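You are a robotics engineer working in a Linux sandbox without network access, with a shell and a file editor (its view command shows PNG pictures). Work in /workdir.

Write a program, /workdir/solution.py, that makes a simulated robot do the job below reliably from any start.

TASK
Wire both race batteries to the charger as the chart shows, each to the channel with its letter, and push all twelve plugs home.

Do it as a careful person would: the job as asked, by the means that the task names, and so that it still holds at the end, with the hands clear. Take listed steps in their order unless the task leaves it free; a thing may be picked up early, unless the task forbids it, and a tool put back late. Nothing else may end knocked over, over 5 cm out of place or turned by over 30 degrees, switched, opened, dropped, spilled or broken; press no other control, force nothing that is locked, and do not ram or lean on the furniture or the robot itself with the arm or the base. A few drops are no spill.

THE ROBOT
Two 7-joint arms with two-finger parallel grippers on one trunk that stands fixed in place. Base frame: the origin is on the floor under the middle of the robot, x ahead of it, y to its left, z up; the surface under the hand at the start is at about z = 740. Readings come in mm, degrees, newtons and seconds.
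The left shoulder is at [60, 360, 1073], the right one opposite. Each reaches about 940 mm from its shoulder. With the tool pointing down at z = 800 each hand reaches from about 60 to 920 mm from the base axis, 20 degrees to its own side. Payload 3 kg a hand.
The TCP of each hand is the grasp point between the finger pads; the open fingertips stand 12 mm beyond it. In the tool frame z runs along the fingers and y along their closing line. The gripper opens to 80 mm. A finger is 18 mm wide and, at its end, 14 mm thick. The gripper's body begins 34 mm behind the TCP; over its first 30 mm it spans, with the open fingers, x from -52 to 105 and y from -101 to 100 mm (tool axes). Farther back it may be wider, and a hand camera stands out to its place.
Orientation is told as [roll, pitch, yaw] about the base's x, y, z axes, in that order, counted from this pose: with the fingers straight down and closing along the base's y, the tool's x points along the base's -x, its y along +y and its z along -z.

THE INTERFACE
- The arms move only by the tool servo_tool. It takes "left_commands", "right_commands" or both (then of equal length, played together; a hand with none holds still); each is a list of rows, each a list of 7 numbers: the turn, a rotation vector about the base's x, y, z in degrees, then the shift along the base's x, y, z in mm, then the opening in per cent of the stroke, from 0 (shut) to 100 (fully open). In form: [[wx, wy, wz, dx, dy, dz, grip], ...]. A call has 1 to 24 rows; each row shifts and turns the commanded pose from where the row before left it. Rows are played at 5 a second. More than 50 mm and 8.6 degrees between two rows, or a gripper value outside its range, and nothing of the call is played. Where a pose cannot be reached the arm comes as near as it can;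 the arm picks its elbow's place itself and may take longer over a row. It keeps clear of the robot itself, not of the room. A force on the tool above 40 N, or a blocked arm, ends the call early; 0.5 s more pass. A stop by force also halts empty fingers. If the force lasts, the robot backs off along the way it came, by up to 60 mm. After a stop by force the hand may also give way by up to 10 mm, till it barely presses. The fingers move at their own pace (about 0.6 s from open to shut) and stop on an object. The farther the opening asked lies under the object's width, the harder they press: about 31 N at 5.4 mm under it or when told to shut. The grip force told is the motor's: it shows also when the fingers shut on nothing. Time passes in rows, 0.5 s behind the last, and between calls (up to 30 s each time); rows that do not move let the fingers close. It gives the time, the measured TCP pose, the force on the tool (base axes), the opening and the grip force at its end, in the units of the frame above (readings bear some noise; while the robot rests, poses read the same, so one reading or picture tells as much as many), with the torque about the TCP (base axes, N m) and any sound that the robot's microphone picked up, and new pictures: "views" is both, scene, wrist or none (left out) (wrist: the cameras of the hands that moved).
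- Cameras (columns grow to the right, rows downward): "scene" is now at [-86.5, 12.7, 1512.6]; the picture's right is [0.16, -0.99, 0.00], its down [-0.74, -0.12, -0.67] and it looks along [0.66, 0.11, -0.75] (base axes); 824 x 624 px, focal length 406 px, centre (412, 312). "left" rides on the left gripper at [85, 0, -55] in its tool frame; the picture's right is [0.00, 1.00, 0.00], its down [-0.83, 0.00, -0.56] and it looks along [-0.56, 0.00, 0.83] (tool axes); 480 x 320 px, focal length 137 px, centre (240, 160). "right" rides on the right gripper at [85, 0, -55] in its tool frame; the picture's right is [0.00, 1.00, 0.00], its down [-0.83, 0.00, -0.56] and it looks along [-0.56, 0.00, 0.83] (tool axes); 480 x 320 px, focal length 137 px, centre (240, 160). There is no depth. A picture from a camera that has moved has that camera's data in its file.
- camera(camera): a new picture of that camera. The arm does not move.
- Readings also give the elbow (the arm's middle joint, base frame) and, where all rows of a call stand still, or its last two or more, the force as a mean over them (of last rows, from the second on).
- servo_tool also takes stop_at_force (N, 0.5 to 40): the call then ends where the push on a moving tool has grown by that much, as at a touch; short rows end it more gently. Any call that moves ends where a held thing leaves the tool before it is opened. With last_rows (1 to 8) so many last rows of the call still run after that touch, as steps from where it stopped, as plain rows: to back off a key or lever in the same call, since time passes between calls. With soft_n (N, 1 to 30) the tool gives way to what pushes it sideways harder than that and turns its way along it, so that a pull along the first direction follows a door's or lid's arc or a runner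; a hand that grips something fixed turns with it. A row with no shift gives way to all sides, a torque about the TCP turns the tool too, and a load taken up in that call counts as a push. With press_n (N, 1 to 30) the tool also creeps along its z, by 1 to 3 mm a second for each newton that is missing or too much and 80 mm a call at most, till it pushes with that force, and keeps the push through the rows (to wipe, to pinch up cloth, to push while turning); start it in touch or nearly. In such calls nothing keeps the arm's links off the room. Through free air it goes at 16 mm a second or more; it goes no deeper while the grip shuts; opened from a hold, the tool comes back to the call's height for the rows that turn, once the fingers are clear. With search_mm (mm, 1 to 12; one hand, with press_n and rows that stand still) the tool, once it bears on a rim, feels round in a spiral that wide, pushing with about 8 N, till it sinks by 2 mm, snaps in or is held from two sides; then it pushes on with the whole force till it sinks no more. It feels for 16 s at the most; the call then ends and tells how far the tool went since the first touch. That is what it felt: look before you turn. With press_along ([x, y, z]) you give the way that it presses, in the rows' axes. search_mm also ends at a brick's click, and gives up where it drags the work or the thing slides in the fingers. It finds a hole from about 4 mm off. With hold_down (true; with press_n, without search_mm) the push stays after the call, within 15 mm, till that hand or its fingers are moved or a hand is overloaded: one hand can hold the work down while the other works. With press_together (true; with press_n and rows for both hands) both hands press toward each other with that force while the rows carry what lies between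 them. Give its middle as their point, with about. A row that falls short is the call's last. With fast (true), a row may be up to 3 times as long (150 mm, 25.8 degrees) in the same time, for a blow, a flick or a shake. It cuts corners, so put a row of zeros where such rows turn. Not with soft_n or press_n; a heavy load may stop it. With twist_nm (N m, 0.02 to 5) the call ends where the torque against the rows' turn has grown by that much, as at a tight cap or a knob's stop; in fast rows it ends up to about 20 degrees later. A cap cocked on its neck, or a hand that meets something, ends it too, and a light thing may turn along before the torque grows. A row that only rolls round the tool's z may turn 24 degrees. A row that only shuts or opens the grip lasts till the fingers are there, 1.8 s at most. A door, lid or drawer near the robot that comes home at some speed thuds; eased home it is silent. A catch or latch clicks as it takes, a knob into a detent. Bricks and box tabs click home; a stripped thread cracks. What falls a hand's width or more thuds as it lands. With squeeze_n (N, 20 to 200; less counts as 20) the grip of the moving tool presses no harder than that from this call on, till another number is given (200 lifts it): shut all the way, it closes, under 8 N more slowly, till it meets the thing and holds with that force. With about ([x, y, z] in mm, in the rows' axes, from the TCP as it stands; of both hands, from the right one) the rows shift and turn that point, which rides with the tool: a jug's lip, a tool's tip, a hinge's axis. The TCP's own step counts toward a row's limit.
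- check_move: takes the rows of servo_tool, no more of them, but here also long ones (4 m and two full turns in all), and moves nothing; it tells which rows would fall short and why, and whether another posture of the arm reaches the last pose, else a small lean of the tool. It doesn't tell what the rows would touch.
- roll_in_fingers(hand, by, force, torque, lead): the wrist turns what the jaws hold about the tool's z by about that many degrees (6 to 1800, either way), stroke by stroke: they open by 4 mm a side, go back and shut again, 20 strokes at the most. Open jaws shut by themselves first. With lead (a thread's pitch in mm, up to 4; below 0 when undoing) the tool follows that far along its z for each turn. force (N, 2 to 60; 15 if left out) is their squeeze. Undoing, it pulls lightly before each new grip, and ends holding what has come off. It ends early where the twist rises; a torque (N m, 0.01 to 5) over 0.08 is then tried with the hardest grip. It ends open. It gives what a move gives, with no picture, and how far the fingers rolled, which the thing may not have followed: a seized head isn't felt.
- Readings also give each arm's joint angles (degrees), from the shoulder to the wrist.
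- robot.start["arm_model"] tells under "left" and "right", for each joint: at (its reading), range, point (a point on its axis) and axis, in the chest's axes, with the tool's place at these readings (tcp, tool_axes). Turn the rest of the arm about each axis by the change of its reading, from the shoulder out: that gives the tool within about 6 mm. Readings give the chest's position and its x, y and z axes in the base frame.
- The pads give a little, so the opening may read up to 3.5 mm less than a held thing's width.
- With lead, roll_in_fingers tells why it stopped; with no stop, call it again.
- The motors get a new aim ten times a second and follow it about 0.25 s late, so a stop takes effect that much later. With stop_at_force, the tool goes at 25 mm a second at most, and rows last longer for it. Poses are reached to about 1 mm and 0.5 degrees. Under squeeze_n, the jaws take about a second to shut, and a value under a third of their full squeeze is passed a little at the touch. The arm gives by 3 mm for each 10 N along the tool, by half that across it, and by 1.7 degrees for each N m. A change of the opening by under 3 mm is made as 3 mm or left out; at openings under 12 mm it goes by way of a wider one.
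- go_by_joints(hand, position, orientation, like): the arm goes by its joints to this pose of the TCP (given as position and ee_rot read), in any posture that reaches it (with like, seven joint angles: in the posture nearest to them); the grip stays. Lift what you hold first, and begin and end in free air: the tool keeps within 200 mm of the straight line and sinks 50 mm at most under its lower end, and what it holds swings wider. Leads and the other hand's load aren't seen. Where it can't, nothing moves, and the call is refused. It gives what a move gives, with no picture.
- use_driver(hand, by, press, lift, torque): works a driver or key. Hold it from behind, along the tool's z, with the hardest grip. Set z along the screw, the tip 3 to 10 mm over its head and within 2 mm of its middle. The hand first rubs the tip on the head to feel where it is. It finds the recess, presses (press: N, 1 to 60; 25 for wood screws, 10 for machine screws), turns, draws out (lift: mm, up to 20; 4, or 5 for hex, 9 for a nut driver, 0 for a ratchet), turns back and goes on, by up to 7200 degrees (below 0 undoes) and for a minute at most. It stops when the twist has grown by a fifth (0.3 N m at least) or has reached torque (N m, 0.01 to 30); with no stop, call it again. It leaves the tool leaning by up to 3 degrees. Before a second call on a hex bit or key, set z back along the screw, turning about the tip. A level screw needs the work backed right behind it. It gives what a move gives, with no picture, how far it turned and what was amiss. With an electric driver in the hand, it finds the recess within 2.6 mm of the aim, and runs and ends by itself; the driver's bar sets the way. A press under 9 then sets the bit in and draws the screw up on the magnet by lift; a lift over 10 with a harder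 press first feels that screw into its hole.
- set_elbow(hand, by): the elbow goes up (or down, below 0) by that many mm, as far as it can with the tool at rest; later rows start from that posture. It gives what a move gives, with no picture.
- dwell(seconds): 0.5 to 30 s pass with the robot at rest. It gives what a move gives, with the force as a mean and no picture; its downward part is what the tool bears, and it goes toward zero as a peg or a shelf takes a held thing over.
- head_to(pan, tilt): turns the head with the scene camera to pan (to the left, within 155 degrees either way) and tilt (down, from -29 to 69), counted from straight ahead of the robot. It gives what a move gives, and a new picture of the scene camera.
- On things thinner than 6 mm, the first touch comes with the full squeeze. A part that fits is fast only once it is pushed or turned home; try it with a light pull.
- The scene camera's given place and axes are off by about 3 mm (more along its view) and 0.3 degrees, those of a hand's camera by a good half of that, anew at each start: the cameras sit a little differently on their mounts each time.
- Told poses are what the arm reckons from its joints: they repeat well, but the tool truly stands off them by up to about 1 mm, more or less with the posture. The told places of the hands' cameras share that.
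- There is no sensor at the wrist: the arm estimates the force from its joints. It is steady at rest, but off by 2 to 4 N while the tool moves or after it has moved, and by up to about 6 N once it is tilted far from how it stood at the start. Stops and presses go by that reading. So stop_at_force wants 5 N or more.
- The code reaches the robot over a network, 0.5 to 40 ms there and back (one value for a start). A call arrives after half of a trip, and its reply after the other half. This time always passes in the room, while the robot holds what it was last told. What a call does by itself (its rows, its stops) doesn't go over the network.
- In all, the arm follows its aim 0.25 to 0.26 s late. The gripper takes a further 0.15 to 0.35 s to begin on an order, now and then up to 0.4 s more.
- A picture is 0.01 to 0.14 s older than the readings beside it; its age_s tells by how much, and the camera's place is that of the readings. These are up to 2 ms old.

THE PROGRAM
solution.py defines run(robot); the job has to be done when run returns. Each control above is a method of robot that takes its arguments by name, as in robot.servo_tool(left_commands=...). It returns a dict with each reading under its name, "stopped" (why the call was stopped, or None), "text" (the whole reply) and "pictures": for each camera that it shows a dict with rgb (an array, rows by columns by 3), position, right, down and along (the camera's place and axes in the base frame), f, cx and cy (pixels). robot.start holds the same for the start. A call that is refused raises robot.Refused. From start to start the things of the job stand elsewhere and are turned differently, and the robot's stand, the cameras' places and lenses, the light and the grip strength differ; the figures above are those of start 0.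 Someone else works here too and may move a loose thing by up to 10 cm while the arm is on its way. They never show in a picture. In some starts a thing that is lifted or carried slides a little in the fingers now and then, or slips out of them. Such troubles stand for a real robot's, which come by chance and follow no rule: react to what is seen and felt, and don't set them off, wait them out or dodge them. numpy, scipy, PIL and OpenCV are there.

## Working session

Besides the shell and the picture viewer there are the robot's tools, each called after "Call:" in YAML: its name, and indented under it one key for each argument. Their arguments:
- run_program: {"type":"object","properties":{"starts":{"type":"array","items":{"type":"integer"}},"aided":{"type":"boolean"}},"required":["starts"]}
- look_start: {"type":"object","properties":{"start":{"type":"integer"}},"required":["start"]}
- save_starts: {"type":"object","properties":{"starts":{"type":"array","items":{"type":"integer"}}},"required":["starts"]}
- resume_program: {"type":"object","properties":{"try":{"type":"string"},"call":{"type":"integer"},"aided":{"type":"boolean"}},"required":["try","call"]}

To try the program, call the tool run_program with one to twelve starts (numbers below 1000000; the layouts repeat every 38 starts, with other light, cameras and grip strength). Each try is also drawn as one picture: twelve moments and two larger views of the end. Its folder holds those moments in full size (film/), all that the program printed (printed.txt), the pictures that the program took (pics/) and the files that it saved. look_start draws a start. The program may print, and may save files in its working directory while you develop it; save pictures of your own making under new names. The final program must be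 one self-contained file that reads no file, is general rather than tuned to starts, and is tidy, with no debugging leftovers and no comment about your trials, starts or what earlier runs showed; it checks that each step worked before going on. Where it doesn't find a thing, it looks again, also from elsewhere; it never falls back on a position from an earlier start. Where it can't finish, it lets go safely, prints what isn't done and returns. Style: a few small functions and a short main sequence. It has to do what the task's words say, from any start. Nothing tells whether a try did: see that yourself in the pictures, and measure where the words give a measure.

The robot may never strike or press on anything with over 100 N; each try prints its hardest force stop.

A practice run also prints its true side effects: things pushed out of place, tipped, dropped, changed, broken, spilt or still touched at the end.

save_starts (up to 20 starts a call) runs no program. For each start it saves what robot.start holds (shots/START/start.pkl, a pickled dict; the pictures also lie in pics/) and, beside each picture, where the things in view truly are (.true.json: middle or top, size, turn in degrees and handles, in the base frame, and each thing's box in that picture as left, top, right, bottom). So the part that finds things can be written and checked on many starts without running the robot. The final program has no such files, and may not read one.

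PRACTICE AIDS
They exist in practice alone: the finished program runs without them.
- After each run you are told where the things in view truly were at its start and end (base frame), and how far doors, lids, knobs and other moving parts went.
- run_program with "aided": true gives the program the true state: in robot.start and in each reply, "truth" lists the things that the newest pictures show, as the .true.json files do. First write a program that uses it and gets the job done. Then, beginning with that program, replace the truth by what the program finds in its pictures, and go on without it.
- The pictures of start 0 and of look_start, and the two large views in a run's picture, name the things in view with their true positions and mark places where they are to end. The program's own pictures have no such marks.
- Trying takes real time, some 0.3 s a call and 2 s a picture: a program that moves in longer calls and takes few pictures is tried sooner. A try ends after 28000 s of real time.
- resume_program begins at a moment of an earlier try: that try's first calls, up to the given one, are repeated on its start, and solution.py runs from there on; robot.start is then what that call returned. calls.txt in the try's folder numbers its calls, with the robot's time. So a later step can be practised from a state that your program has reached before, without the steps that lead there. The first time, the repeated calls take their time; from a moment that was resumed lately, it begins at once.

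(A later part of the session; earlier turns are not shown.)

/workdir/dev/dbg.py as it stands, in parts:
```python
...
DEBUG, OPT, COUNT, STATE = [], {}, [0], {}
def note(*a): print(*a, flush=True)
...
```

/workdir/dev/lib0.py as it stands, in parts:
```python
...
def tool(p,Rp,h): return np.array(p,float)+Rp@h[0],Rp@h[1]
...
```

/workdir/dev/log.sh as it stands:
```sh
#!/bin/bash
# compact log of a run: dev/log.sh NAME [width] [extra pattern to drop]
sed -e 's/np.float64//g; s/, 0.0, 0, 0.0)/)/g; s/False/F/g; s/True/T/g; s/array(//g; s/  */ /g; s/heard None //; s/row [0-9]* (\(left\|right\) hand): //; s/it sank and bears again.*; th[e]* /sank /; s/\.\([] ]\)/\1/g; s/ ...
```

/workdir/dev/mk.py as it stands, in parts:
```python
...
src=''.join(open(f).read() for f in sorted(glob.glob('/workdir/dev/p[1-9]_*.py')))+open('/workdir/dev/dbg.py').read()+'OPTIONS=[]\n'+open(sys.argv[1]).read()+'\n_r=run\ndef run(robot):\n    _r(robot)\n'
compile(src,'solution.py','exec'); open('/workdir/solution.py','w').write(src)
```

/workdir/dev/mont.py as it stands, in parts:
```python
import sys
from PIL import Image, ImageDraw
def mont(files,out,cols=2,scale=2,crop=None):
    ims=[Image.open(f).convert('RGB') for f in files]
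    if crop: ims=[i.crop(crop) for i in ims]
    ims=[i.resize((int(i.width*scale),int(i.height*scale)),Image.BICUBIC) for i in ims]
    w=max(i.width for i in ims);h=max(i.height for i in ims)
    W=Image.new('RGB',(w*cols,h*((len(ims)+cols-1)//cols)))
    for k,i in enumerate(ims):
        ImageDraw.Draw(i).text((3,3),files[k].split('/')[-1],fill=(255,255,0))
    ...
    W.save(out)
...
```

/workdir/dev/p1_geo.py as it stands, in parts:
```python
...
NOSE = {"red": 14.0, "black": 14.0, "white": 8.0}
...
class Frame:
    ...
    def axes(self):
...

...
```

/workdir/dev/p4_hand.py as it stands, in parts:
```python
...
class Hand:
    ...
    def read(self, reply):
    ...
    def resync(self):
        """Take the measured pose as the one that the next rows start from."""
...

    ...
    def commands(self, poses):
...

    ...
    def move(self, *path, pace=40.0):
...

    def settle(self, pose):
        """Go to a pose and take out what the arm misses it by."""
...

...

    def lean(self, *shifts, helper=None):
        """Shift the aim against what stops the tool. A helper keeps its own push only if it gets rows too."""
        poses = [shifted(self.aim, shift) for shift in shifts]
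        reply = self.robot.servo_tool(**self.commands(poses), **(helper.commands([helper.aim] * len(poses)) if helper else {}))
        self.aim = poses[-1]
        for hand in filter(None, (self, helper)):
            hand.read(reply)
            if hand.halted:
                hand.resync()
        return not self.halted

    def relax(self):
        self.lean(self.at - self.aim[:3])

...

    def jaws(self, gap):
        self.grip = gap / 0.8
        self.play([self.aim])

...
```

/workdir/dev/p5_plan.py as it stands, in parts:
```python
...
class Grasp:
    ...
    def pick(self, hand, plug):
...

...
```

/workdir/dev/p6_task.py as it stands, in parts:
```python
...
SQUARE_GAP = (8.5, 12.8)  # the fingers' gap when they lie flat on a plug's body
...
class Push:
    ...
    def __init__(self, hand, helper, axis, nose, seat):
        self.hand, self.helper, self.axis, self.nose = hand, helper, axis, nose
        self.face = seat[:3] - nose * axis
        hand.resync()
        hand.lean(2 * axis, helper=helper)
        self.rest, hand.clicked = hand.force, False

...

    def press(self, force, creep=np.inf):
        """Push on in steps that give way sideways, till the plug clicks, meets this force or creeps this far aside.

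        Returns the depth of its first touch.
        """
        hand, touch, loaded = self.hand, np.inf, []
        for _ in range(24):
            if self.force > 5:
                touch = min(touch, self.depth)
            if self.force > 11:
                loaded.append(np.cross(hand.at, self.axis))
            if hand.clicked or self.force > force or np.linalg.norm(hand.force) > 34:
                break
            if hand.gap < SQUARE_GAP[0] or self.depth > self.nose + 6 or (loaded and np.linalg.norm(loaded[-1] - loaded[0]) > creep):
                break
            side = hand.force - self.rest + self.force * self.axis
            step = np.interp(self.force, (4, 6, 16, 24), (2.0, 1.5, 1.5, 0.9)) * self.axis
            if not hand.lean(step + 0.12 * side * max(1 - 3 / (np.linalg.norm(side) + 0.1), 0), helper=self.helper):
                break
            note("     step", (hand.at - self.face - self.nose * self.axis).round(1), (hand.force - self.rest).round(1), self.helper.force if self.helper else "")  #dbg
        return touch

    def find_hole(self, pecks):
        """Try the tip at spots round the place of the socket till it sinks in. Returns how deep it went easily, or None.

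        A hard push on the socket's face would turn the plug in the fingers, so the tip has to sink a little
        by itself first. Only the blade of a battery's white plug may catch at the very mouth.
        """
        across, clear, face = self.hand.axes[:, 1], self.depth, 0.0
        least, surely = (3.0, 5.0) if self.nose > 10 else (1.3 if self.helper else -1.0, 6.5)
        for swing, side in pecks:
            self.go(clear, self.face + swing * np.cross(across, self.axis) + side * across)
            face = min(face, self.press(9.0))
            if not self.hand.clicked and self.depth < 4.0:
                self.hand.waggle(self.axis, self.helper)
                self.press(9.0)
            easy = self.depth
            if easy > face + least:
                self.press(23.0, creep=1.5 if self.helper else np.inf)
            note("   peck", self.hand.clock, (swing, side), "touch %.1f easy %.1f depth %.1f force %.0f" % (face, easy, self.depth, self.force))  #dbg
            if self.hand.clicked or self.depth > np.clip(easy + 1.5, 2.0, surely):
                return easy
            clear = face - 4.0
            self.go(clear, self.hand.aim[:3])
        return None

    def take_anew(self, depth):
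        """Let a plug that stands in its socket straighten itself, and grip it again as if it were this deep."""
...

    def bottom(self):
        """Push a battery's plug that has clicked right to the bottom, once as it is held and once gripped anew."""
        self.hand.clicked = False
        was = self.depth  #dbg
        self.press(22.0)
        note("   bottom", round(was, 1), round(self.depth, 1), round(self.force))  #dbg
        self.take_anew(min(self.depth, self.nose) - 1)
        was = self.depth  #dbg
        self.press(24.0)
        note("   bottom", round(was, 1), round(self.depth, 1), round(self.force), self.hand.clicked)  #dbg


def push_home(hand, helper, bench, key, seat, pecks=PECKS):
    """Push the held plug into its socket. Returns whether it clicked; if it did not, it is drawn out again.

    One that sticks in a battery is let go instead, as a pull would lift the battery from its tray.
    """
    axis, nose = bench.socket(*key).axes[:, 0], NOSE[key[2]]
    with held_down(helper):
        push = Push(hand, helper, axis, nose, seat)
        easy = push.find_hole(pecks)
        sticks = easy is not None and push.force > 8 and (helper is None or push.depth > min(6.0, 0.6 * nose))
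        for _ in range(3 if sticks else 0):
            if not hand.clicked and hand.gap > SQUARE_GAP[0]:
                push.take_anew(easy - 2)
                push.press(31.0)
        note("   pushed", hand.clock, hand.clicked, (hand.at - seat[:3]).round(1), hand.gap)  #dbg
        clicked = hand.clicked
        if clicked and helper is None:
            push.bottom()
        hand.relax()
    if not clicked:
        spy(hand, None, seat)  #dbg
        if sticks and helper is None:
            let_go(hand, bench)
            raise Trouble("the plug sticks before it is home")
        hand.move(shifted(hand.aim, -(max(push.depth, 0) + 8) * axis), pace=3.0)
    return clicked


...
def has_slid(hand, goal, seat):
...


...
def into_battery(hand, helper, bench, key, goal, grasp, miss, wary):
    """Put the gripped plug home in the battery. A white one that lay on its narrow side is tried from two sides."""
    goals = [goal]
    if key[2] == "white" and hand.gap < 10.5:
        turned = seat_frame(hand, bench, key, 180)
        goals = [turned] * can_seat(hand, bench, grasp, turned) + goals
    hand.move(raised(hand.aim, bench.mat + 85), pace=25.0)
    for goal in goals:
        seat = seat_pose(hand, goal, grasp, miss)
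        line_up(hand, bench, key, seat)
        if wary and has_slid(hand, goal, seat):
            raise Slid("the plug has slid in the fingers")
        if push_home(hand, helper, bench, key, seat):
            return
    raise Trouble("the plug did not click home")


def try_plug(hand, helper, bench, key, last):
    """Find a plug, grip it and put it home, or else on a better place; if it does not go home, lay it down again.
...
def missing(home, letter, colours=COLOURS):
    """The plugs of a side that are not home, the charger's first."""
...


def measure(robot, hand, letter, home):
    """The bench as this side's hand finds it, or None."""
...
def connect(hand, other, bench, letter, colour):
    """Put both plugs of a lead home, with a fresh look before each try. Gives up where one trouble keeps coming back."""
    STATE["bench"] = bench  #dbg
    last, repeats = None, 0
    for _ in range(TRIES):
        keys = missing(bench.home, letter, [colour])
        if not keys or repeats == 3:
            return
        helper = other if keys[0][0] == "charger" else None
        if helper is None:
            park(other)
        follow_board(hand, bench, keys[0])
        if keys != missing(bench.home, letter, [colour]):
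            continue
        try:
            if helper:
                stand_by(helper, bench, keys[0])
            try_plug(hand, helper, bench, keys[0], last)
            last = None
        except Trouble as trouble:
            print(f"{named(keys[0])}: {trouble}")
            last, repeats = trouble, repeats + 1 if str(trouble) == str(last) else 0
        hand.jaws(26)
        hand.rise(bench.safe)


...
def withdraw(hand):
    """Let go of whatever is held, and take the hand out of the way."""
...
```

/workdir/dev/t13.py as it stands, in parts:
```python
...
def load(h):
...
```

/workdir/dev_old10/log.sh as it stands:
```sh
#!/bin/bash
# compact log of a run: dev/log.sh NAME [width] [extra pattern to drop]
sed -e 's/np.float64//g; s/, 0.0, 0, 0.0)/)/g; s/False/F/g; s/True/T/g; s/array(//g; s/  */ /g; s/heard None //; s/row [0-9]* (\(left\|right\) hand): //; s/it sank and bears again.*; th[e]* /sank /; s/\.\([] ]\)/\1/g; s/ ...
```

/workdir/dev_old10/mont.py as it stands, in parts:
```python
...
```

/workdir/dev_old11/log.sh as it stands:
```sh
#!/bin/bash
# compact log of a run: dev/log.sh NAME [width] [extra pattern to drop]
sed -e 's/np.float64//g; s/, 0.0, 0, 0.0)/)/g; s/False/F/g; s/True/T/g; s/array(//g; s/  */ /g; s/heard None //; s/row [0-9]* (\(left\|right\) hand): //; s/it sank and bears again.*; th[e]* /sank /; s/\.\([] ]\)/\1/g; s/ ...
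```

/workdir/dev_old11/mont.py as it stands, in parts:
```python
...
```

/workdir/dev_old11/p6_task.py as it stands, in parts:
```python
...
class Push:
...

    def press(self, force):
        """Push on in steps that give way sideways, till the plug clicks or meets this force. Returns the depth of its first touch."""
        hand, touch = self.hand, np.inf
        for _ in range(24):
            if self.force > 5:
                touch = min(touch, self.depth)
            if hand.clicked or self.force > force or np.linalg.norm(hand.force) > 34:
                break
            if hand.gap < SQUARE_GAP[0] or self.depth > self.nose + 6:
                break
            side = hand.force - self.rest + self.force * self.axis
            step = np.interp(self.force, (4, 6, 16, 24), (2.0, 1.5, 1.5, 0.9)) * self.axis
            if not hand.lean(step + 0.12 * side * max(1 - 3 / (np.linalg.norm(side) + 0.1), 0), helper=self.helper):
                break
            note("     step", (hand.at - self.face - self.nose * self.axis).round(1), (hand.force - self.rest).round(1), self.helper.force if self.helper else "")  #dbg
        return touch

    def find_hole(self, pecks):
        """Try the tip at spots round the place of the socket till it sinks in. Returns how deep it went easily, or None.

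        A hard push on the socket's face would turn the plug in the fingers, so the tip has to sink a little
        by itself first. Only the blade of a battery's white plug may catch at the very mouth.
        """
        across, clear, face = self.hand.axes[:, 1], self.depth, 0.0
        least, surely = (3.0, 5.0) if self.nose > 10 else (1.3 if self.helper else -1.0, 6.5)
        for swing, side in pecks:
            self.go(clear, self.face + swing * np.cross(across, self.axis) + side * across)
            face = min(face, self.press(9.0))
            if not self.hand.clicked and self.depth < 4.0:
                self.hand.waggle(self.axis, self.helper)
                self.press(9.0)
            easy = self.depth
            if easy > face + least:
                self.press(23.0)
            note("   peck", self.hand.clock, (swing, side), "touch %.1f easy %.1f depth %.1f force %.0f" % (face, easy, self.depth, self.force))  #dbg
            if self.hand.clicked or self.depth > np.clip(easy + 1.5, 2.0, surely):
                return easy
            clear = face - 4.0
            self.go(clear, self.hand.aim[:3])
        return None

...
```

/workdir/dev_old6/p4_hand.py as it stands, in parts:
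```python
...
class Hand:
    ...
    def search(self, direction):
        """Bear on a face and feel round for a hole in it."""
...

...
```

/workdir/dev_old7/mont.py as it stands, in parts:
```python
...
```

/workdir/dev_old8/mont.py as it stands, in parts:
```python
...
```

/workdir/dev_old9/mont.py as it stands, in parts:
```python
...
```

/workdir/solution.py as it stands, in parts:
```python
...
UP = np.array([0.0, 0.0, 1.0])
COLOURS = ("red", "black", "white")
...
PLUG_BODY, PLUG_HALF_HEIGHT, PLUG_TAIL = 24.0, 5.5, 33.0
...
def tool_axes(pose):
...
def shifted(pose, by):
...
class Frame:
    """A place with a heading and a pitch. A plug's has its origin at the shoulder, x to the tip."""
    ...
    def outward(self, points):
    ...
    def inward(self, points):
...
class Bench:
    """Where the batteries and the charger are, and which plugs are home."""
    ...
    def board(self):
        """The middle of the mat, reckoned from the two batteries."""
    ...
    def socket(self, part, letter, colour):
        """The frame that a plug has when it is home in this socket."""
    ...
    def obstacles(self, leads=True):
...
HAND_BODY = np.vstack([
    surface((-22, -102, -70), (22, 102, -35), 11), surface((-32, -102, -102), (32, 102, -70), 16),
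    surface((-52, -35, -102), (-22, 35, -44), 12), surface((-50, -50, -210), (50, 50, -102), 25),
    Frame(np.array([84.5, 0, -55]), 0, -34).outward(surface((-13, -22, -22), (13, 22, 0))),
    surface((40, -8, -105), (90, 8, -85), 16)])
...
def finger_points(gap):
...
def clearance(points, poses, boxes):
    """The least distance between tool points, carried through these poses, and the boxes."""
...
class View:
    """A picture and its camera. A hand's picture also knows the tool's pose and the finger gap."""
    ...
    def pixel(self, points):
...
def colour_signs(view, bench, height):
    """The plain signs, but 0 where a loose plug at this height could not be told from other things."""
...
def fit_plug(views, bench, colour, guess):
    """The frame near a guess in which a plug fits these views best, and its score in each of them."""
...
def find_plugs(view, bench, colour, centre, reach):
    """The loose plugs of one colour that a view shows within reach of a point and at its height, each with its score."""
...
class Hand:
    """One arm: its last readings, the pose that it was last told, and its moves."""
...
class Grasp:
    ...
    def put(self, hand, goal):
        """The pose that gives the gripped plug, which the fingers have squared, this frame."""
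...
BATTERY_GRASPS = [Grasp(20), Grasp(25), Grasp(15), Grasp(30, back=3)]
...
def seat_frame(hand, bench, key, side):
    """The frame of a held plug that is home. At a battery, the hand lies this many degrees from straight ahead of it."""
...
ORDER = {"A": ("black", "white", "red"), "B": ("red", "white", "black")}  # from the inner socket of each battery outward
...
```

```bash
cd /workdir; python3 - <<'E'
import pickle,glob
d=pickle.load(open('runs/041_start95/see010.pkl','rb'))
for t in d['truth'][:3]: print(t)
import re
L=open('runs/041_start95/printed.txt').read().splitlines()
for i,l in enumerate(L):
    if 'held: ' in l: print(L[i-1][:20],l)
E
grep -n "87" dev_old[3-9]/p5_plan.py dev_old[3-9]/p6_task.py | cut -c1-200 | head -5
```

```text
{'name': 'red plug', 'centre': [576.0, 188.0, 754.0], 'size': [12.0, 11.0, 47.0], 'yaw': 180.0, 'tilt': 90, 'foot_top_z': [749.0, 760.0]}
{'name': 'red plug', 'centre': [618.0, 188.0, 754.0], 'size': [12.0, 11.0, 47.0], 'yaw': 180.0, 'tilt': 90, 'foot_top_z': [749.0, 760.0]}
{'name': 'white plug', 'centre': [674.0, 191.0, 754.0], 'size': [12.0, 11.0, 41.0], 'yaw': 180.0, 'tilt': 90, 'foot_top_z': [749.0, 760.0]}
  see#4 97.3     held: truth-want [-1.  0. -1.] tilt 90 yaw -90.0
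  see#8 160.2     held: truth-want [-0. -0. -2.] tilt 8 yaw -2.0
  see#12 245.8     held: truth-want [ 2.  1. -1.] tilt 90 yaw -91.0
  see#19 344.7     held: truth-want [1. 0. 1.] tilt 1 yaw 2.0
  see#23 412.9     held: truth-want [ 1.  0. -1.] tilt 90 yaw -90.0
  see#27 474.1     held: truth-want [ 0.  0. -2.] tilt 4 yaw -1.0
  see#32 567.9     held: truth-want [ 2.  0. -0.] tilt 90 yaw -90.0
  see#39 666.6     held: truth-want [-1. -1. -0.] tilt 0 yaw -179.0
  see#43 736.5     held: truth-want [ 16. 122.   0.] tilt 90 yaw -95.0
  see#50 833.1     held: truth-want [  0. 165. -15.] tilt 0 yaw -1.0
  see#54 904.0     held: truth-want [ 2. -0.  1.] tilt 90 yaw -89.0
  see#61 1002.0     held: truth-want [1. 0. 1.] tilt 1 yaw -180.0
dev_old4/p5_plan.py:75:        poses = {side: grasp.pose(Frame(socket.at, socket.yaw - 90 + hand.sign * side, 87.0)) for side in sides}
dev_old5/p5_plan.py:75:        poses = {side: grasp.pose(Frame(socket.at, socket.yaw - 90 + hand.sign * side, 87.0)) for side in sides}
dev_old6/p5_plan.py:75:        poses = {side: grasp.pose(Frame(socket.at, socket.yaw - 90 + hand.sign * side, 87.0)) for side in sides}
dev_old7/p5_plan.py:74:        pose = grasp.pose(Frame(socket.at, socket.yaw - 90 + hand.sign * side, 87.0))
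dev_old8/p5_plan.py:73:    return socket if key[0] == "charger" else Frame(socket.at, socket.yaw - 90 + hand.sign * side, 87.0)
```

```bash
cd /workdir; cat > dev/t26.py <<'E'
import pickle,numpy as np,types
exec(open('/workdir/solution.py').read())
d=pickle.load(open('runs/047_start200/see005.pkl','rb'))
class H:
    def __init__(s,sign): s.sign=sign
    wound=Hand.wound
for letter,sign in (('A',1),('B',-1)):
    home={k for k in itertools.product(('charger','A'),'A',COLOURS)} if letter=='B' else set()
    for c in ORDER[letter]:
        home.add(('charger',letter,c)); b=Bench({k:Frame(*v) for k,v in d['parts'].items()},set(home)); key=(letter,letter,c)
        for g in BATTERY_GRASPS:
            goal=seat_frame(H(sign),b,key,90); out=[]
            for a in (-4,0,4):
                pose=shifted(g.put(H(sign),goal),6*UP); m=b.socket(*key).at
                spin=Rotation.from_rotvec(a*tool_axes(pose)[:,1],degrees=True)
                p=np.r_[m+spin.apply(pose[:3]-m),pose[3:]+[0,a,0]]
                out.append((round(clearance(HAND_BODY,[p],b.obstacles()),1),round(clearance(finger_points(11),[p],b.obstacles()),1)))
            print(key,g.lean,[tuple(map(float,o)) for o in out])
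        home.add(key)
E
python3 dev/t26.py; grep -h "^plan ('[AB]" runs/047_*/printed.txt | grep False$ | awk '{print $2,$4,$5}' | sort | uniq -c
```

```text
('A', 'A', 'black') 20 [(-3.2, 9.7), (-8.1, 9.6), (-12.0, 9.5)]
('A', 'A', 'black') 25 [(3.0, 9.8), (-2.0, 9.7), (-7.1, 9.4)]
('A', 'A', 'black') 15 [(-9.4, 9.5), (-10.9, 9.5), (-11.9, 9.5)]
('A', 'A', 'black') 30 [(12.3, 13.0), (7.2, 12.7), (1.9, 12.4)]
('A', 'A', 'white') 20 [(-3.2, 9.7), (-8.1, 9.6), (-12.0, 9.5)]
('A', 'A', 'white') 25 [(3.0, 9.8), (-2.0, 9.7), (-7.1, 9.4)]
('A', 'A', 'white') 15 [(-9.4, 9.5), (-10.9, 9.5), (-9.1, 9.5)]
('A', 'A', 'white') 30 [(12.3, 13.0), (7.2, 12.7), (1.9, 12.4)]
('A', 'A', 'red') 20 [(11.2, 9.7), (10.0, 9.6), (8.2, 9.5)]
('A', 'A', 'red') 25 [(16.1, 9.8), (13.7, 9.7), (12.3, 9.4)]
('A', 'A', 'red') 15 [(7.6, 9.5), (5.4, 9.5), (3.4, 9.5)]
('A', 'A', 'red') 30 [(21.7, 13.0), (19.9, 12.7), (17.6, 12.4)]
('B', 'B', 'red') 20 [(-3.2, 9.7), (-8.1, 9.6), (-12.0, 9.5)]
('B', 'B', 'red') 25 [(3.0, 9.8), (-2.0, 9.7), (-7.1, 9.4)]
('B', 'B', 'red') 15 [(-9.4, 9.5), (-10.9, 9.5), (-9.0, 9.5)]
('B', 'B', 'red') 30 [(12.3, 13.0), (7.2, 12.7), (1.9, 12.4)]
('B', 'B', 'white') 20 [(14.8, 9.7), (14.0, 9.6), (11.8, 9.5)]
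('B', 'B', 'white') 25 [(19.1, 9.8), (17.3, 9.7), (16.3, 9.4)]
('B', 'B', 'white') 15 [(11.6, 9.5), (9.0, 9.5), (6.3, 9.5)]
('B', 'B', 'white') 30 [(25.1, 13.0), (23.1, 12.7), (20.9, 12.4)]
('B', 'B', 'black') 20 [(21.8, 9.7), (16.9, 9.6), (12.0, 9.5)]
('B', 'B', 'black') 25 [(28.0, 9.8), (23.0, 9.7), (17.9, 9.4)]
('B', 'B', 'black') 15 [(15.6, 9.5), (10.9, 9.5), (6.3, 9.5)]
('B', 'B', 'black') 30 [(37.3, 13.0), (32.2, 12.7), (26.9, 12.4)]
     18 ('A', 'black') (30,
      4 ('A', 'red') (15,
      8 ('A', 'red') (20,
     19 ('A', 'white') (30,
     12 ('B', 'black') (15,
     12 ('B', 'red') (30,
     10 ('B', 'white') (15,
      1 ('B', 'white') (20,
      2 ('B', 'white') (30,
```

```bash
cd /workdir; cat > dev/t27.py <<'E'
import pickle,numpy as np,sys
exec(open('/workdir/solution.py').read())
def load(p):
    d=pickle.load(open(p,'rb')); v=View.__new__(View); v.__dict__.update(d['view']); v.rgb=v.rgb.astype('f4'); v.signs={}
    return v,Bench({k:Frame(*x) for k,x in d['parts'].items()},set(d['home']))
v1,b=load('runs/047_start205/see014.pkl'); v2,_=load('runs/047_start205/see015.pkl')
mat=b.board.outward([-20,160,PLUG_HALF_HEIGHT])
(sc,p),=find_plugs(v1,b,'black',mat,240)
print(sc,b.board.inward(p.at),p.yaw,p.pitch)
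s,scores=fit_plug([v1,v2],b,'black',p); print(b.board.inward(s.at),s.yaw,s.pitch,scores)
sg=colour_signs(v2,b,p.at[2])['black']
c=v2.pixel(s.at).astype(int); sl=np.s_[max(c[1]-40,0):c[1]+40,c[0]-50:c[0]+50]
a=np.hstack([v2.rgb[sl].astype('u1'),np.dstack([((sg[sl]+1)*127).astype('u1')]*3)])
Image.fromarray(cv2.resize(a,None,fx=6,fy=6,interpolation=cv2.INTER_CUBIC)).save('v/a.png')
E
python3 dev/t27.py
```

```text
0.7866479896991864 [-147.2   11.7    5.5] 104.29790537748565 -0.12126481176201691
[-146.4   16.4   10.2] 103.61712312385544 0.7733935235646071 [np.float64(0.7419627862912488), np.float64(0.14030374528241862)]
```

View /workdir/v/a.png

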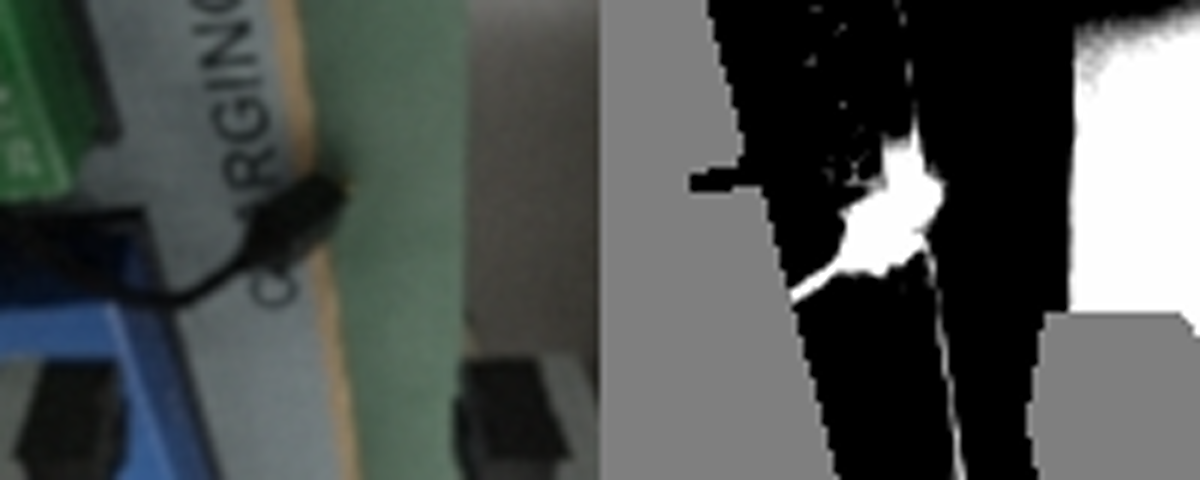

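```bash
cd /workdir; python3 - <<'E'
p='dev/p4_hand.py'; s=open(p).read()
old=s[s.index('    def lean(self'):s.index('    def relax(self)')]
new='''    def bear(self, poses, helper=None):
        """Aim at these poses against what stops the tool. A helper keeps its own push only if it gets rows too."""
        reply = self.robot.servo_tool(**self.commands(poses), **(helper.commands([helper.aim] * len(poses)) if helper else {}))
        self.aim = poses[-1]
        for hand in filter(None, (self, helper)):
            hand.read(reply)
            if hand.halted:
                hand.resync()
        return not self.halted

    def lean(self, *shifts, helper=None):
        return self.bear([shifted(self.aim, shift) for shift in shifts], helper)

'''
s=s.replace(old,new)
s=s.replace('''    def jaws(self, gap):''','''    def rock(self, pivot):
        """Tilt to and fro about a point, in the plane of the pads, to free a thing that is cocked in its hole."""
        poses = []
        for angle in (2, 4, 4, 2, 0, -2, -4, -4, -2, 0):
            arm = Rotation.from_rotvec(angle * self.axes[:, 1], degrees=True).apply(self.aim[:3] - pivot)
            poses.append(np.r_[pivot + arm, self.aim[3:] + [0, angle, 0]])
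        self.bear(poses)

    def jaws(self, gap):''')
open(p,'w').write(s)

p='dev/p6_task.py'; s=open(p).read()
old=s[s.index('    def press(self, force, creep'):s.index('            side = hand.force - self.rest')]
new='''    def press(self, force):
        """Push on in steps that give way sideways, till the plug clicks, meets this force or keels over in the fingers.

        Returns the depth of its first touch.
        """
        hand, touch, loaded = self.hand, np.inf, None
        for _ in range(24):
            if self.force > 5:
                touch = min(touch, self.depth)
            if self.force > 11:
                loaded = hand.at if loaded is None else loaded
                way = hand.at - loaded
                self.keeled = np.linalg.norm(np.cross(way, self.axis)) > max(1.6, 0.7 * way @ self.axis)
            if hand.clicked or self.keeled or self.force > force or np.linalg.norm(hand.force) > 34:
                break
            if hand.gap < SQUARE_GAP[0] or self.depth > self.nose + 6:
                break
'''
s=s.replace(old,new)
s=s.replace("self.press(23.0, creep=1.5 if self.helper else np.inf)","self.press(23.0)")
open(p,'w').write(s)
E
grep -n "keeled" dev/p6_task.py
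```

```text
240:                self.keeled = np.linalg.norm(np.cross(way, self.axis)) > max(1.6, 0.7 * way @ self.axis)
241:            if hand.clicked or self.keeled or self.force > force or np.linalg.norm(hand.force) > 34:
```

```bash
cd /workdir; cat > dev/t28.py <<'E'
import glob,re,numpy as np,collections
N=collections.Counter()
for run in sorted(glob.glob('runs/039_*')+glob.glob('runs/04[0-7]_*')):
    L=open(run+'/printed.txt').read().splitlines(); key=None; steps=[]
    for i,l in enumerate(L):
        m=re.search(r"plan \('(\w+)', '(.)', '(\w+)'\)",l)
        if m: key=m.groups(); steps=[]
        if l.startswith('     step'): steps.append([np.array(x.split(),float) for x in re.findall(r'\[([^\]]*)\]',l)[:2]])
        elif re.match(r'   (peck|pushed|bottom|regrip)',l) and key and steps:
            ax=np.array([1,0,0.]) if key[0]=='charger' else np.array([0,0,-1.])
            loaded=None; keel=None
            for p,f in steps[:-1] if 'pushed' in l else steps:
                if -f@ax>11:
                    loaded=p if loaded is None else loaded; w=p-loaded
                    if np.linalg.norm(np.cross(w,ax))>max(1.6,0.7*w@ax) and keel is None: keel=w.round(1).tolist()
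            nxt=next((x for x in L[i:] if 'pushed' in x),''); last='peck' not in next((x for x in L[i+1:] if 'peck' in x or 'pushed' in x),'')
            kind=l.split()[0]; N[kind,keel is not None]+=1
            if keel and kind!='bottom': print(run[5:],key[0][0]+key[2][0],kind,'last' if last else 'miss',nxt.split()[2:3],keel,re.sub(r'\s+',' ',l)[-45:])
            steps=[]
print(N)
E
python3 dev/t28.py | cut -c1-150
```

```text
039_start18 Bw regrip last ['False'] [0.2, -1.7, -1.4]  regrip 819.4 12.0 32
043_start111 Bb peck last ['False'] [0.5, 1.8, -1.6]  (0, 0) touch 0.7 easy 0.8 depth 2.6 force 24
043_start111 Bb regrip last ['False'] [0.0, 2.6, -3.3]  regrip 1056.0 17.2 32
044_start6 Ar regrip last ['False'] [1.7, 0.9, -0.8]  regrip 1016.1 7.1 32
045_start1 cr peck last ['False'] [1.8, 0.4, -2.6] , 0) touch -1.1 easy -0.3 depth 10.7 force 24
046_start4 cw peck last ['False'] [1.2, 0.3, -2.4]  (0, 0) touch 0.0 easy 2.4 depth 9.9 force 24
047_start200 Aw peck last ['True'] [1.7, 0.0, -1.6]  (0, 0) touch 0.0 easy 2.8 depth 9.4 force 17
047_start201 Aw peck last ['False'] [0.0, -2.2, -1.5] 1, 1.9) touch 0.0 easy 2.1 depth 4.1 force 23
047_start201 Aw regrip last ['False'] [1.6, 0.1, -0.6]  regrip 403.9 1.1 32
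047_start205 Ab peck last ['False'] [0.4, 2.3, -1.8] (0, 0) touch 0.0 easy 6.0 depth 18.3 force 24
Counter({('peck', False): 633, ('bottom', False): 566, ('pushed', False): 54, ('peck', True): 6, ('regrip', True): 4, ('regrip', False): 4})
```

```bash
cd /workdir; python3 - <<'E'
p='dev/p6_task.py'; s=open(p).read()
def rep(a,b):
    global s
    assert s.count(a)==1,(a,s.count(a)); s=s.replace(a,b)
rep('''        self.face = seat[:3] - nose * axis
        hand.resync()
''','''        self.face, self.keeled = seat[:3] - nose * axis, False
        self.across, self.swing = hand.axes[:, 1], np.cross(hand.axes[:, 1], axis)
        hand.resync()
''')
rep('''self.keeled = np.linalg.norm(np.cross(way, self.axis)) > max(1.6, 0.7 * way @ self.axis)''','''self.keeled = abs(way @ self.swing) > max(1.6, 0.7 * way @ self.axis)''')
rep('''        across, clear, face = self.hand.axes[:, 1], self.depth, 0.0
''','''        clear, face = self.depth, 0.0
''')
rep('''self.face + swing * np.cross(across, self.axis) + side * across)''','''self.face + swing * self.swing + side * self.across)''')
rep('''            if self.hand.clicked or self.depth > np.clip(easy + 1.5, 2.0, surely):
                return easy
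''','''            if self.keeled:
                break
            if self.hand.clicked or self.depth > np.clip(easy + 1.5, 2.0, surely):
                return easy
''')
rep('''    def bottom(self):''','''    def work_in(self, easy, mouth):
        """Push on a plug that sticks in its socket, with a new grip each time.

        One that stands shallow in a battery might fall out when it is let go, so it is first rocked deeper.
        """
        hand = self.hand
        for _ in range(2):
            if self.helper is None and self.depth < 8 and not (hand.clicked or self.keeled):
                before = self.depth
                hand.rock(mouth)
                note("   rocked", hand.clock, round(before, 1), round(self.depth, 1), round(self.force), hand.clicked)  #dbg
                self.press(23.0)
                note("   after", round(self.depth, 1), round(self.force), hand.clicked, self.keeled)  #dbg
                easy += self.depth - before
        for _ in range(3):
            if hand.gap > SQUARE_GAP[0] and not (hand.clicked or self.keeled):
                self.take_anew(easy - 2)
                self.press(31.0)

    def bottom(self):''')
rep('''        for _ in range(3 if sticks else 0):
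            if not hand.clicked and hand.gap > SQUARE_GAP[0]:
                push.take_anew(easy - 2)
                push.press(31.0)
''','''        if sticks:
            push.work_in(easy, socket.at)
''')
rep('''    axis, nose = bench.socket(*key).axes[:, 0], NOSE[key[2]]
    with held_down''','''    socket, nose = bench.socket(*key), NOSE[key[2]]
    axis = socket.axes[:, 0]
    with held_down''')
rep('''        if sticks and helper is None:
            let_go''','''        if sticks and helper is None and not push.keeled:
            let_go''')
rep('''(hand.at - seat[:3]).round(1), hand.gap)  #dbg
        clicked''','''(hand.at - seat[:3]).round(1), hand.gap, "keeled" * bool(push.keeled))  #dbg
        clicked''')
rep('''        self.hand.clicked = False
        was = self.depth  #dbg''','''        self.hand.clicked = self.keeled = False
        was = self.depth  #dbg''')
open(p,'w').write(s)
E
sed -n '/^class Push/,/^def level/p' dev/p6_task.py | grep -v '#dbg'
```

```text
class Push:
    """The way of a held plug into its socket. A depth is that of its tip below the socket's face."""

    def __init__(self, hand, helper, axis, nose, seat):
        self.hand, self.helper, self.axis, self.nose = hand, helper, axis, nose
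        self.face, self.keeled = seat[:3] - nose * axis, False
        self.across, self.swing = hand.axes[:, 1], np.cross(hand.axes[:, 1], axis)
        hand.resync()
        hand.lean(2 * axis, helper=helper)
        self.rest, hand.clicked = hand.force, False

    @property
    def depth(self):
        return (self.hand.at - self.face) @ self.axis

    @property
    def force(self):
        return (self.rest - self.hand.force) @ self.axis

    def go(self, depth, through, rows=1):
        """Aim at a depth on the line that runs through this point."""
        aim = through + (depth - (through - self.face) @ self.axis) * self.axis
        self.hand.lean(*[aim - self.hand.aim[:3]] * rows, helper=self.helper)

    def press(self, force):
        """Push on in steps that give way sideways, till the plug clicks, meets this force or keels over in the fingers.

        Returns the depth of its first touch.
        """
        hand, touch, loaded = self.hand, np.inf, None
        for _ in range(24):
            if self.force > 5:
                touch = min(touch, self.depth)
            if self.force > 11:
                loaded = hand.at if loaded is None else loaded
                way = hand.at - loaded
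                self.keeled = abs(way @ self.swing) > max(1.6, 0.7 * way @ self.axis)
            if hand.clicked or self.keeled or self.force > force or np.linalg.norm(hand.force) > 34:
                break
            if hand.gap < SQUARE_GAP[0] or self.depth > self.nose + 6:
                break
            side = hand.force - self.rest + self.force * self.axis
            step = np.interp(self.force, (4, 6, 16, 24), (2.0, 1.5, 1.5, 0.9)) * self.axis
            if not hand.lean(step + 0.12 * side * max(1 - 3 / (np.linalg.norm(side) + 0.1), 0), helper=self.helper):
                break
        return touch

    def find_hole(self, pecks):
        """Try the tip at spots round the place of the socket till it sinks in. Returns how deep it went easily, or None.

        A hard push on the socket's face would turn the plug in the fingers, so the tip has to sink a little
        by itself first. Only the blade of a battery's white plug may catch at the very mouth.
        """
        clear, face = self.depth, 0.0
        least, surely = (3.0, 5.0) if self.nose > 10 else (1.3 if self.helper else -1.0, 6.5)
        for swing, side in pecks:
            self.go(clear, self.face + swing * self.swing + side * self.across)
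            face = min(face, self.press(9.0))
            if not self.hand.clicked and self.depth < 4.0:
                self.hand.waggle(self.axis, self.helper)
                self.press(9.0)
            easy = self.depth
            if easy > face + least:
                self.press(23.0)
            if self.keeled:
                break
            if self.hand.clicked or self.depth > np.clip(easy + 1.5, 2.0, surely):
                return easy
            clear = face - 4.0
            self.go(clear, self.hand.aim[:3])
        return None

    def take_anew(self, depth):
        """Let a plug that stands in its socket straighten itself, and grip it again as if it were this deep."""
        line = self.hand.at
        for gap, at, rows in ((0, self.depth, 1), (16, self.depth, 4), (16, depth, 1), (0, depth, 5)):
            self.hand.grip = gap / 0.8
            self.go(at, line, rows)

    def work_in(self, easy, mouth):
        """Push on a plug that sticks in its socket, with a new grip each time.

        One that stands shallow in a battery might fall out when it is let go, so it is first rocked deeper.
        """
        hand = self.hand
        for _ in range(2):
            if self.helper is None and self.depth < 8 and not (hand.clicked or self.keeled):
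                before = self.depth
                hand.rock(mouth)
                self.press(23.0)
                easy += self.depth - before
        for _ in range(3):
            if hand.gap > SQUARE_GAP[0] and not (hand.clicked or self.keeled):
                self.take_anew(easy - 2)
                self.press(31.0)

    def bottom(self):
        """Push a battery's plug that has clicked right to the bottom, once as it is held and once gripped anew."""
        self.hand.clicked = self.keeled = False
        self.press(22.0)
        self.take_anew(min(self.depth, self.nose) - 1)
        self.press(24.0)


def push_home(hand, helper, bench, key, seat, pecks=PECKS):
    """Push the held plug into its socket. Returns whether it clicked; if it did not, it is drawn out again.

    One that sticks in a battery is let go instead, as a pull would lift the battery from its tray.
    """
    socket, nose = bench.socket(*key), NOSE[key[2]]
    axis = socket.axes[:, 0]
    with held_down(helper):
        push = Push(hand, helper, axis, nose, seat)
        easy = push.find_hole(pecks)
        sticks = easy is not None and push.force > 8 and (helper is None or push.depth > min(6.0, 0.6 * nose))
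        if sticks:
            push.work_in(easy, socket.at)
        clicked = hand.clicked
        if clicked and helper is None:
            push.bottom()
        hand.relax()
    if not clicked:
        if sticks and helper is None and not push.keeled:
            let_go(hand, bench)
            raise Trouble("the plug sticks before it is home")
        hand.move(shifted(hand.aim, -(max(push.depth, 0) + 8) * axis), pace=3.0)
    return clicked


def level(hand, bench, seat):
```

```bash
cd /workdir; python3 - <<'E'
p='dev/p6_task.py'; s=open(p).read()
def rep(a,b):
    global s
    assert s.count(a)==1,(a,s.count(a)); s=s.replace(a,b)
rep("        self.hand.clicked = self.keeled = False\n","        self.hand.clicked = False\n")
rep("        hand, touch, loaded = self.hand, np.inf, None\n","        hand, touch, loaded, self.keeled = self.hand, np.inf, None, False\n")
rep("        if wary and has_slid(hand, goal, seat):\n            raise","        if wary and len(goals) == 1 and has_slid(hand, goal, seat):\n            raise")
rep("""            try_plug(hand, helper, bench, keys[0], last)
            last = None
""","""            try_plug(hand, helper, bench, keys[0], last)
            if keys[0] in bench.home or not isinstance(last, Slid):
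                last = None
""")
open(p,'w').write(s)
E
grep -h droop runs/047_*/printed.txt | awk '{print $2}' | sort -n | head -30 | tr '\n' ' '; echo; for s in 208 210 207; do grep -B2 -A1 "droop 0\.[0-7]" runs/047_start$s/printed.txt | cut -c1-100; done; dev/log.sh 047_start210 130 'lettering\|unreachable\|follow' | sed -e 's/[br] [01]\.[0-9]* ([^)]*) h-\?[0-9]*\( p-\?[0-9]*\)\? *|\? *//g' | sed -n '27,58p'
```

```text
0.17 0.24 0.30 0.49 0.59 0.59 0.73 0.80 0.81 0.83 0.86 0.87 0.87 0.87 0.88 0.89 0.91 0.91 0.91 0.92 0.92 0.92 0.92 0.93 0.93 0.93 0.94 0.94 0.94 0.95 
   gripped 854.1 11.0 [-0.3 -0.  -0.2] 0
  see#53 864.2 
   droop 0.49
   lay down at 90
   gripped 396.6 11.2 [-0.2  0.   0.1] 0
  see#22 406.4 
   droop 0.24
   lay down at 90
 see#14 289.6 w 0.88 (-17 219 5) h-86 p-1
 gripped 295.7 11.2 [0.1 0 -0.4] 0
 droop 1.38
 peck 323.5 (0, 0) touch 0.0 easy 5.0 depth 8.2 force 6
 pushed 323.5 T [0.2 0.4 -0.5] 11.2
 see#17 343.7 w 0.90 (9 155 6) h36 p0
plan ('A', 'A', 'white') (15, F, -8, -15, 0) [60 250 6] 39 T
 see#18 352.7 w 0.70 (10 156 7) h31 p15
 lay down at 45
 see#20 378.5 w 1.00 (45 228 5) h47 p-0
plan ('A', 'A', 'white') (30, F, 0.0, 15, 3) [-86 64 25] 90 F
 see#21 387.6 w 0.75 (45 228 5) h47 p1
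 gripped 396.6 11.2 [-0.2 0 0.1] 0
 droop 0.24
 lay down at 90
white plug of battery A: the plug has slid in the fingers
 see#24 431.7 w 1.00 (33 187 5) h73 p0
plan ('A', 'A', 'white') (0, F, 0, 0, 0) [60 250 6] 39 T
 see#25 442.4 w 0.65 (32 187 8) h70 p13
 lay down at 45
 see#27 468.8 w 1.09 (36 214 6) h76 p0
plan ('A', 'A', 'white') (0, F, 0, 0, 0) [60 250 6] 39 T
 see#28 479.1 w 0.69 (35 215 9) h74 p12
 lay down at 45
 see#30 506.1 w 1.03 (37 208 6) h73 p0
plan ('A', 'A', 'white') (-15, F, 0, 0, 0) [60 250 6] 39 T
 see#31 516.5 w 0.63 (36 209 8) h69 p16
 lay down at 45
 see#33 542.7 w 1.05 (38 221 5) h76 p0
plan ('A', 'A', 'white') (30, F, 0.0, -10, 3) [-86 64 25] 90 F
 see#34 552.4 w 0.70 (37 221 7) h74 p11
 gripped 561.3 11.5 [3.9 0 2.3] 11
```

```bash
cd /workdir; python3 dev/mont.py v/a.png 4 1.0 330,220,630,560 runs/047_start208/see053.jpg runs/047_start208/see058.jpg runs/047_start210/see022.jpg runs/047_start210/see035.jpg; python3 dev/mont.py v/b.png 3 0.55 - runs/047_start210/see0{21,24,33}.jpg; python3 - <<'E'
from PIL import Image
a,b=Image.open('/workdir/v/a.png'),Image.open('/workdir/v/b.png'); c=Image.new('RGB',(max(a.width,b.width),a.height+b.height)); c.paste(a,(0,0)); c.paste(b,(0,a.height)); c.save('/workdir/v/a.png')
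E
```

```text
(no output)
```

View /workdir/v/a.png

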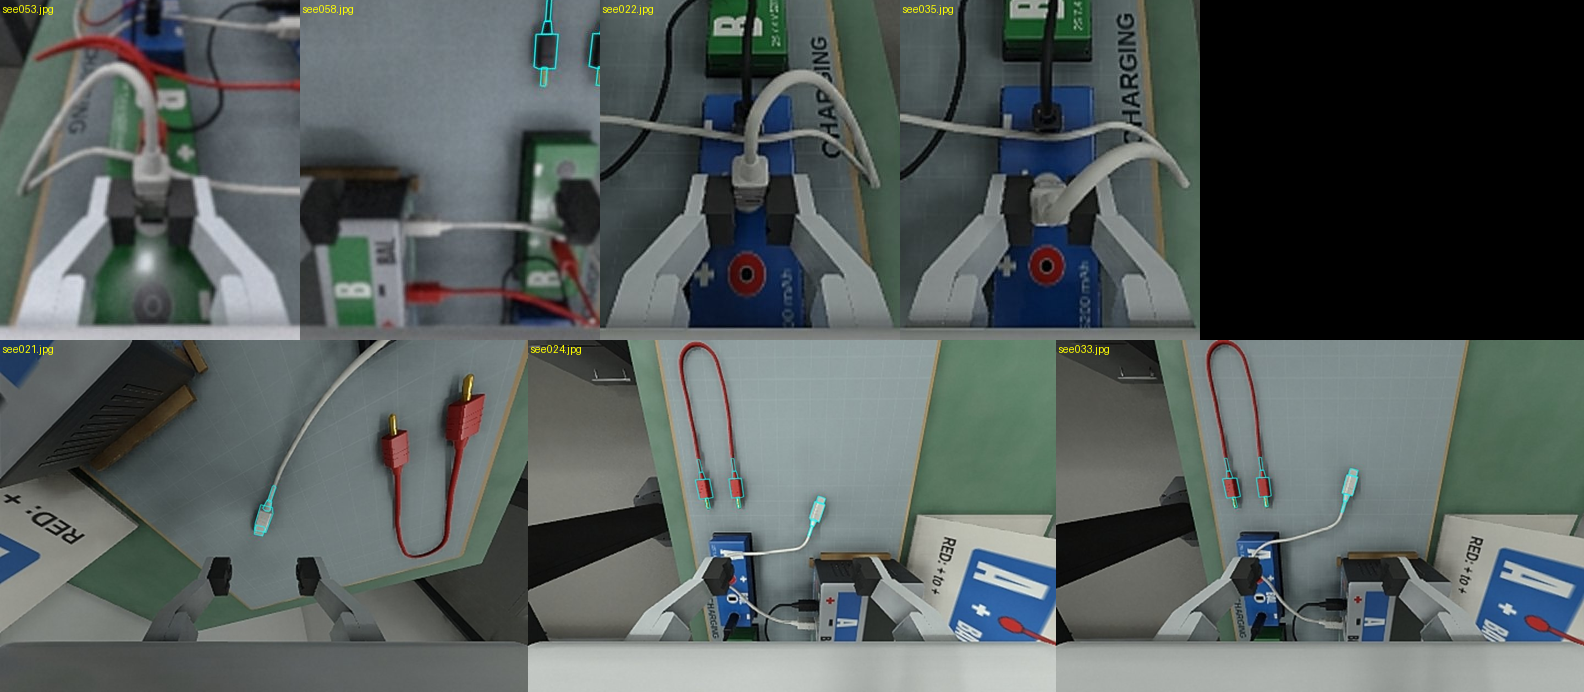

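```bash
cd /workdir; python3 - <<'E'
import glob,re,subprocess
from PIL import Image,ImageDraw
tiles=[]
for run in sorted(glob.glob('runs/047_*')):
    L=open(run+'/printed.txt').read().splitlines(); key=None
    for i,l in enumerate(L):
        m=re.search(r"plan \('(\w+)', '(.)', '(\w+)'\)",l)
        if m: key=m.groups()
        if l.startswith('   droop') and key[0]=='A' and key[2]=='white':
            n=int(re.search(r'see#(\d+)',L[i-1]).group(1)); pk=0
            for x in L[i+1:]:
                if 'peck' in x: pk+=1
                if 'pushed' in x or 'lay down' in x: break
            im=Image.open(f'{run}/see{n:03d}.jpg').crop((420,320,540,480)).resize((240,320),Image.BICUBIC); d=ImageDraw.Draw(im); d.text((2,2),f'{run[-3:]} {l.split()[1]} pecks{pk}',fill=(255,255,0)); d.line((0,160,240,160),fill=(0,255,255)); tiles.append(im)
tiles=[t for k,t in enumerate(tiles) if k not in (3,4)][:14]
c=Image.new('RGB',(240*7,640))
for k,t in enumerate(tiles): c.paste(t,(k%7*240,k//7*320))
c.save('v/a.png')
E
```

```text
(no output)
```

View /workdir/v/a.png

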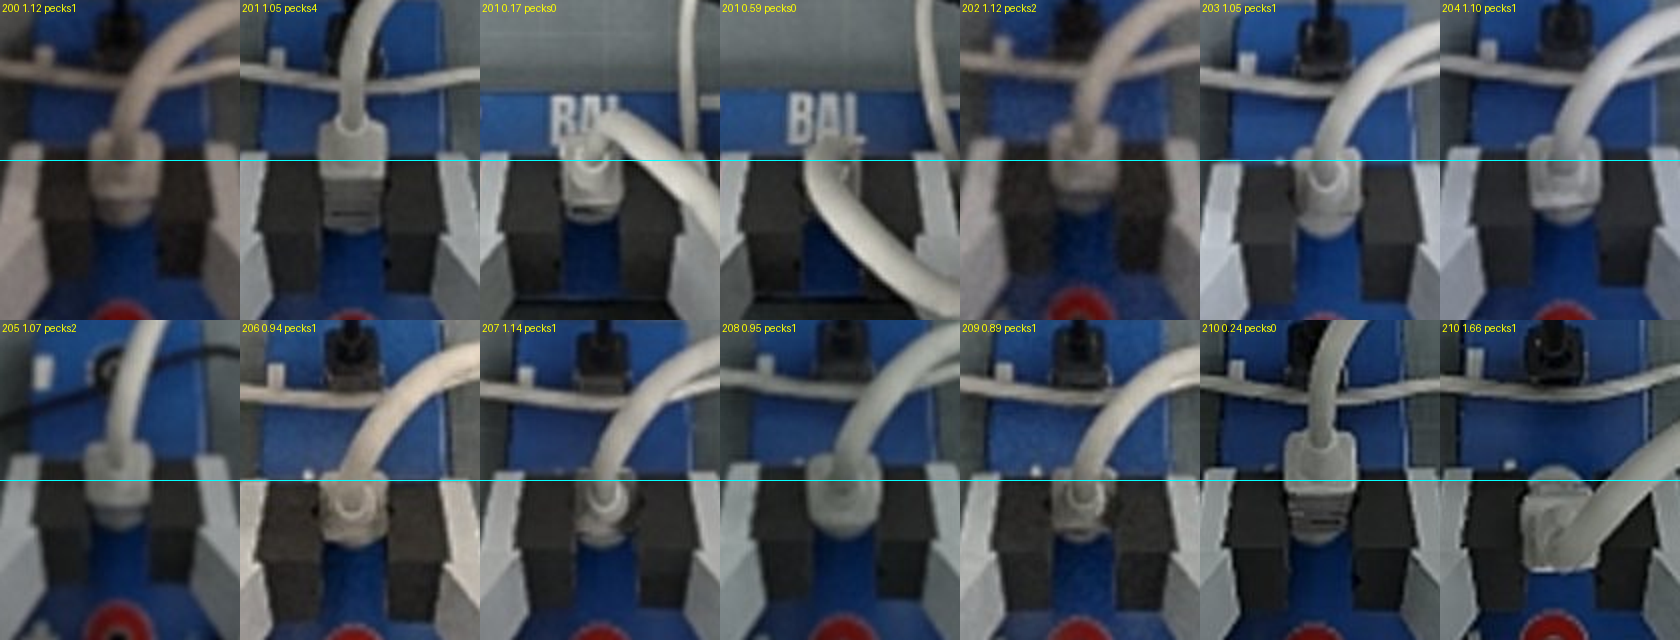

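```bash
cd /workdir; cat > dev/inject3.py <<'E'
_grip, _try = grip, try_plug
DONE = set()
def try_plug(hand, helper, bench, key, last):
    STATE['now'] = key
    return _try(hand, helper, bench, key, last)
def grip(hand, plug, grasp):
    key = STATE['now']
    if key[0] == 'charger' or key in DONE: return _grip(hand, plug, grasp)
    DONE.add(key); pivot = OPT['leads'][key[2]]
    pose = hand.wound(replace(grasp, lean=grasp.lean - pivot).pose(plug))
    local = (plug.outward([-12, 0, 0]) - grasp.pose(plug)[:3]) @ tool_axes(grasp.pose(plug))
    pose[:3] = plug.outward([-12, 0, 0]) - tool_axes(pose) @ local
    flat = replace(grasp, lean=grasp.lean - pivot)
    want = pose.copy(); pose[2] = min(max(pose[2], flat.pose(replace(plug, pitch=0))[2] - 0.5), hand.at[2] + 3)
    hand.settle(pose)
    hand.jaws(0)
    if grasp.skew or hand.gap > 11.5:
        hand.jaws(hand.gap + 4); hand.jaws(0)
    note('INJECT', hand.gap, round(plug.pitch), pivot)
    g = replace(grasp, lean=grasp.lean + plug.pitch)
    miss = (grasp.pose(plug)[:3] + 0 * UP - g.pose(plug)[:3]) @ hand.axes * [1, 0, 1] if plug.pitch else np.zeros(3)
    miss = miss + (pose[:3] - want[:3]) @ hand.axes * [1, 0, 1]
    hand.move(shifted(hand.aim, 15 * UP), shifted(grasp.pick(hand, plug), 25 * UP), pace=10.0)
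    return g, miss
def _run(robot):
    hands, home = {"A": Hand(robot, "left"), "B": Hand(robot, "right")}, set()
    for hand in hands.values():
        withdraw(hand)
    letter = OPT['side']; hand, other = hands[letter], hands['AB'.replace(letter, '')]
    bench = measure(robot, hand, letter, home)
    try:
        for colour in OPT['leads']:
            connect(hand, other, bench, letter, colour)
    except Trouble as t:
        print('side', letter, ':', t)
    print('not home:', missing(home, letter, list(OPT['leads'])))
TRIES = 5
E
sed -n '/^def straddle/,/^def lay_down/p' dev/p6_task.py | tail -12
```

```text
        raise (Aloft if on_mat else Trouble)("the plug is not where it was seen")
    plug = swivelled(seen, np.clip(turned, -4, 4) if grasp.skew else 0, -seen.pitch)
    plug.at[2] = max(bench.mat + PLUG_HALF_HEIGHT, plug.at[2] - 9)
    pick = grasp.pick(hand, plug)
    hand.grip = grasp.gap / 0.8
    hand.move(raised(pick, hand.aim[2]))
    hand.settle(shifted(pick, 14 * UP))
    hand.feel(-14 * UP, 8.0, pace=3.0)
    return replace(plug, pitch=min(seen.pitch, 15.0) if seen.pitch > 3.5 else 0.0)


def lay_down(hand, bench, pose):
```

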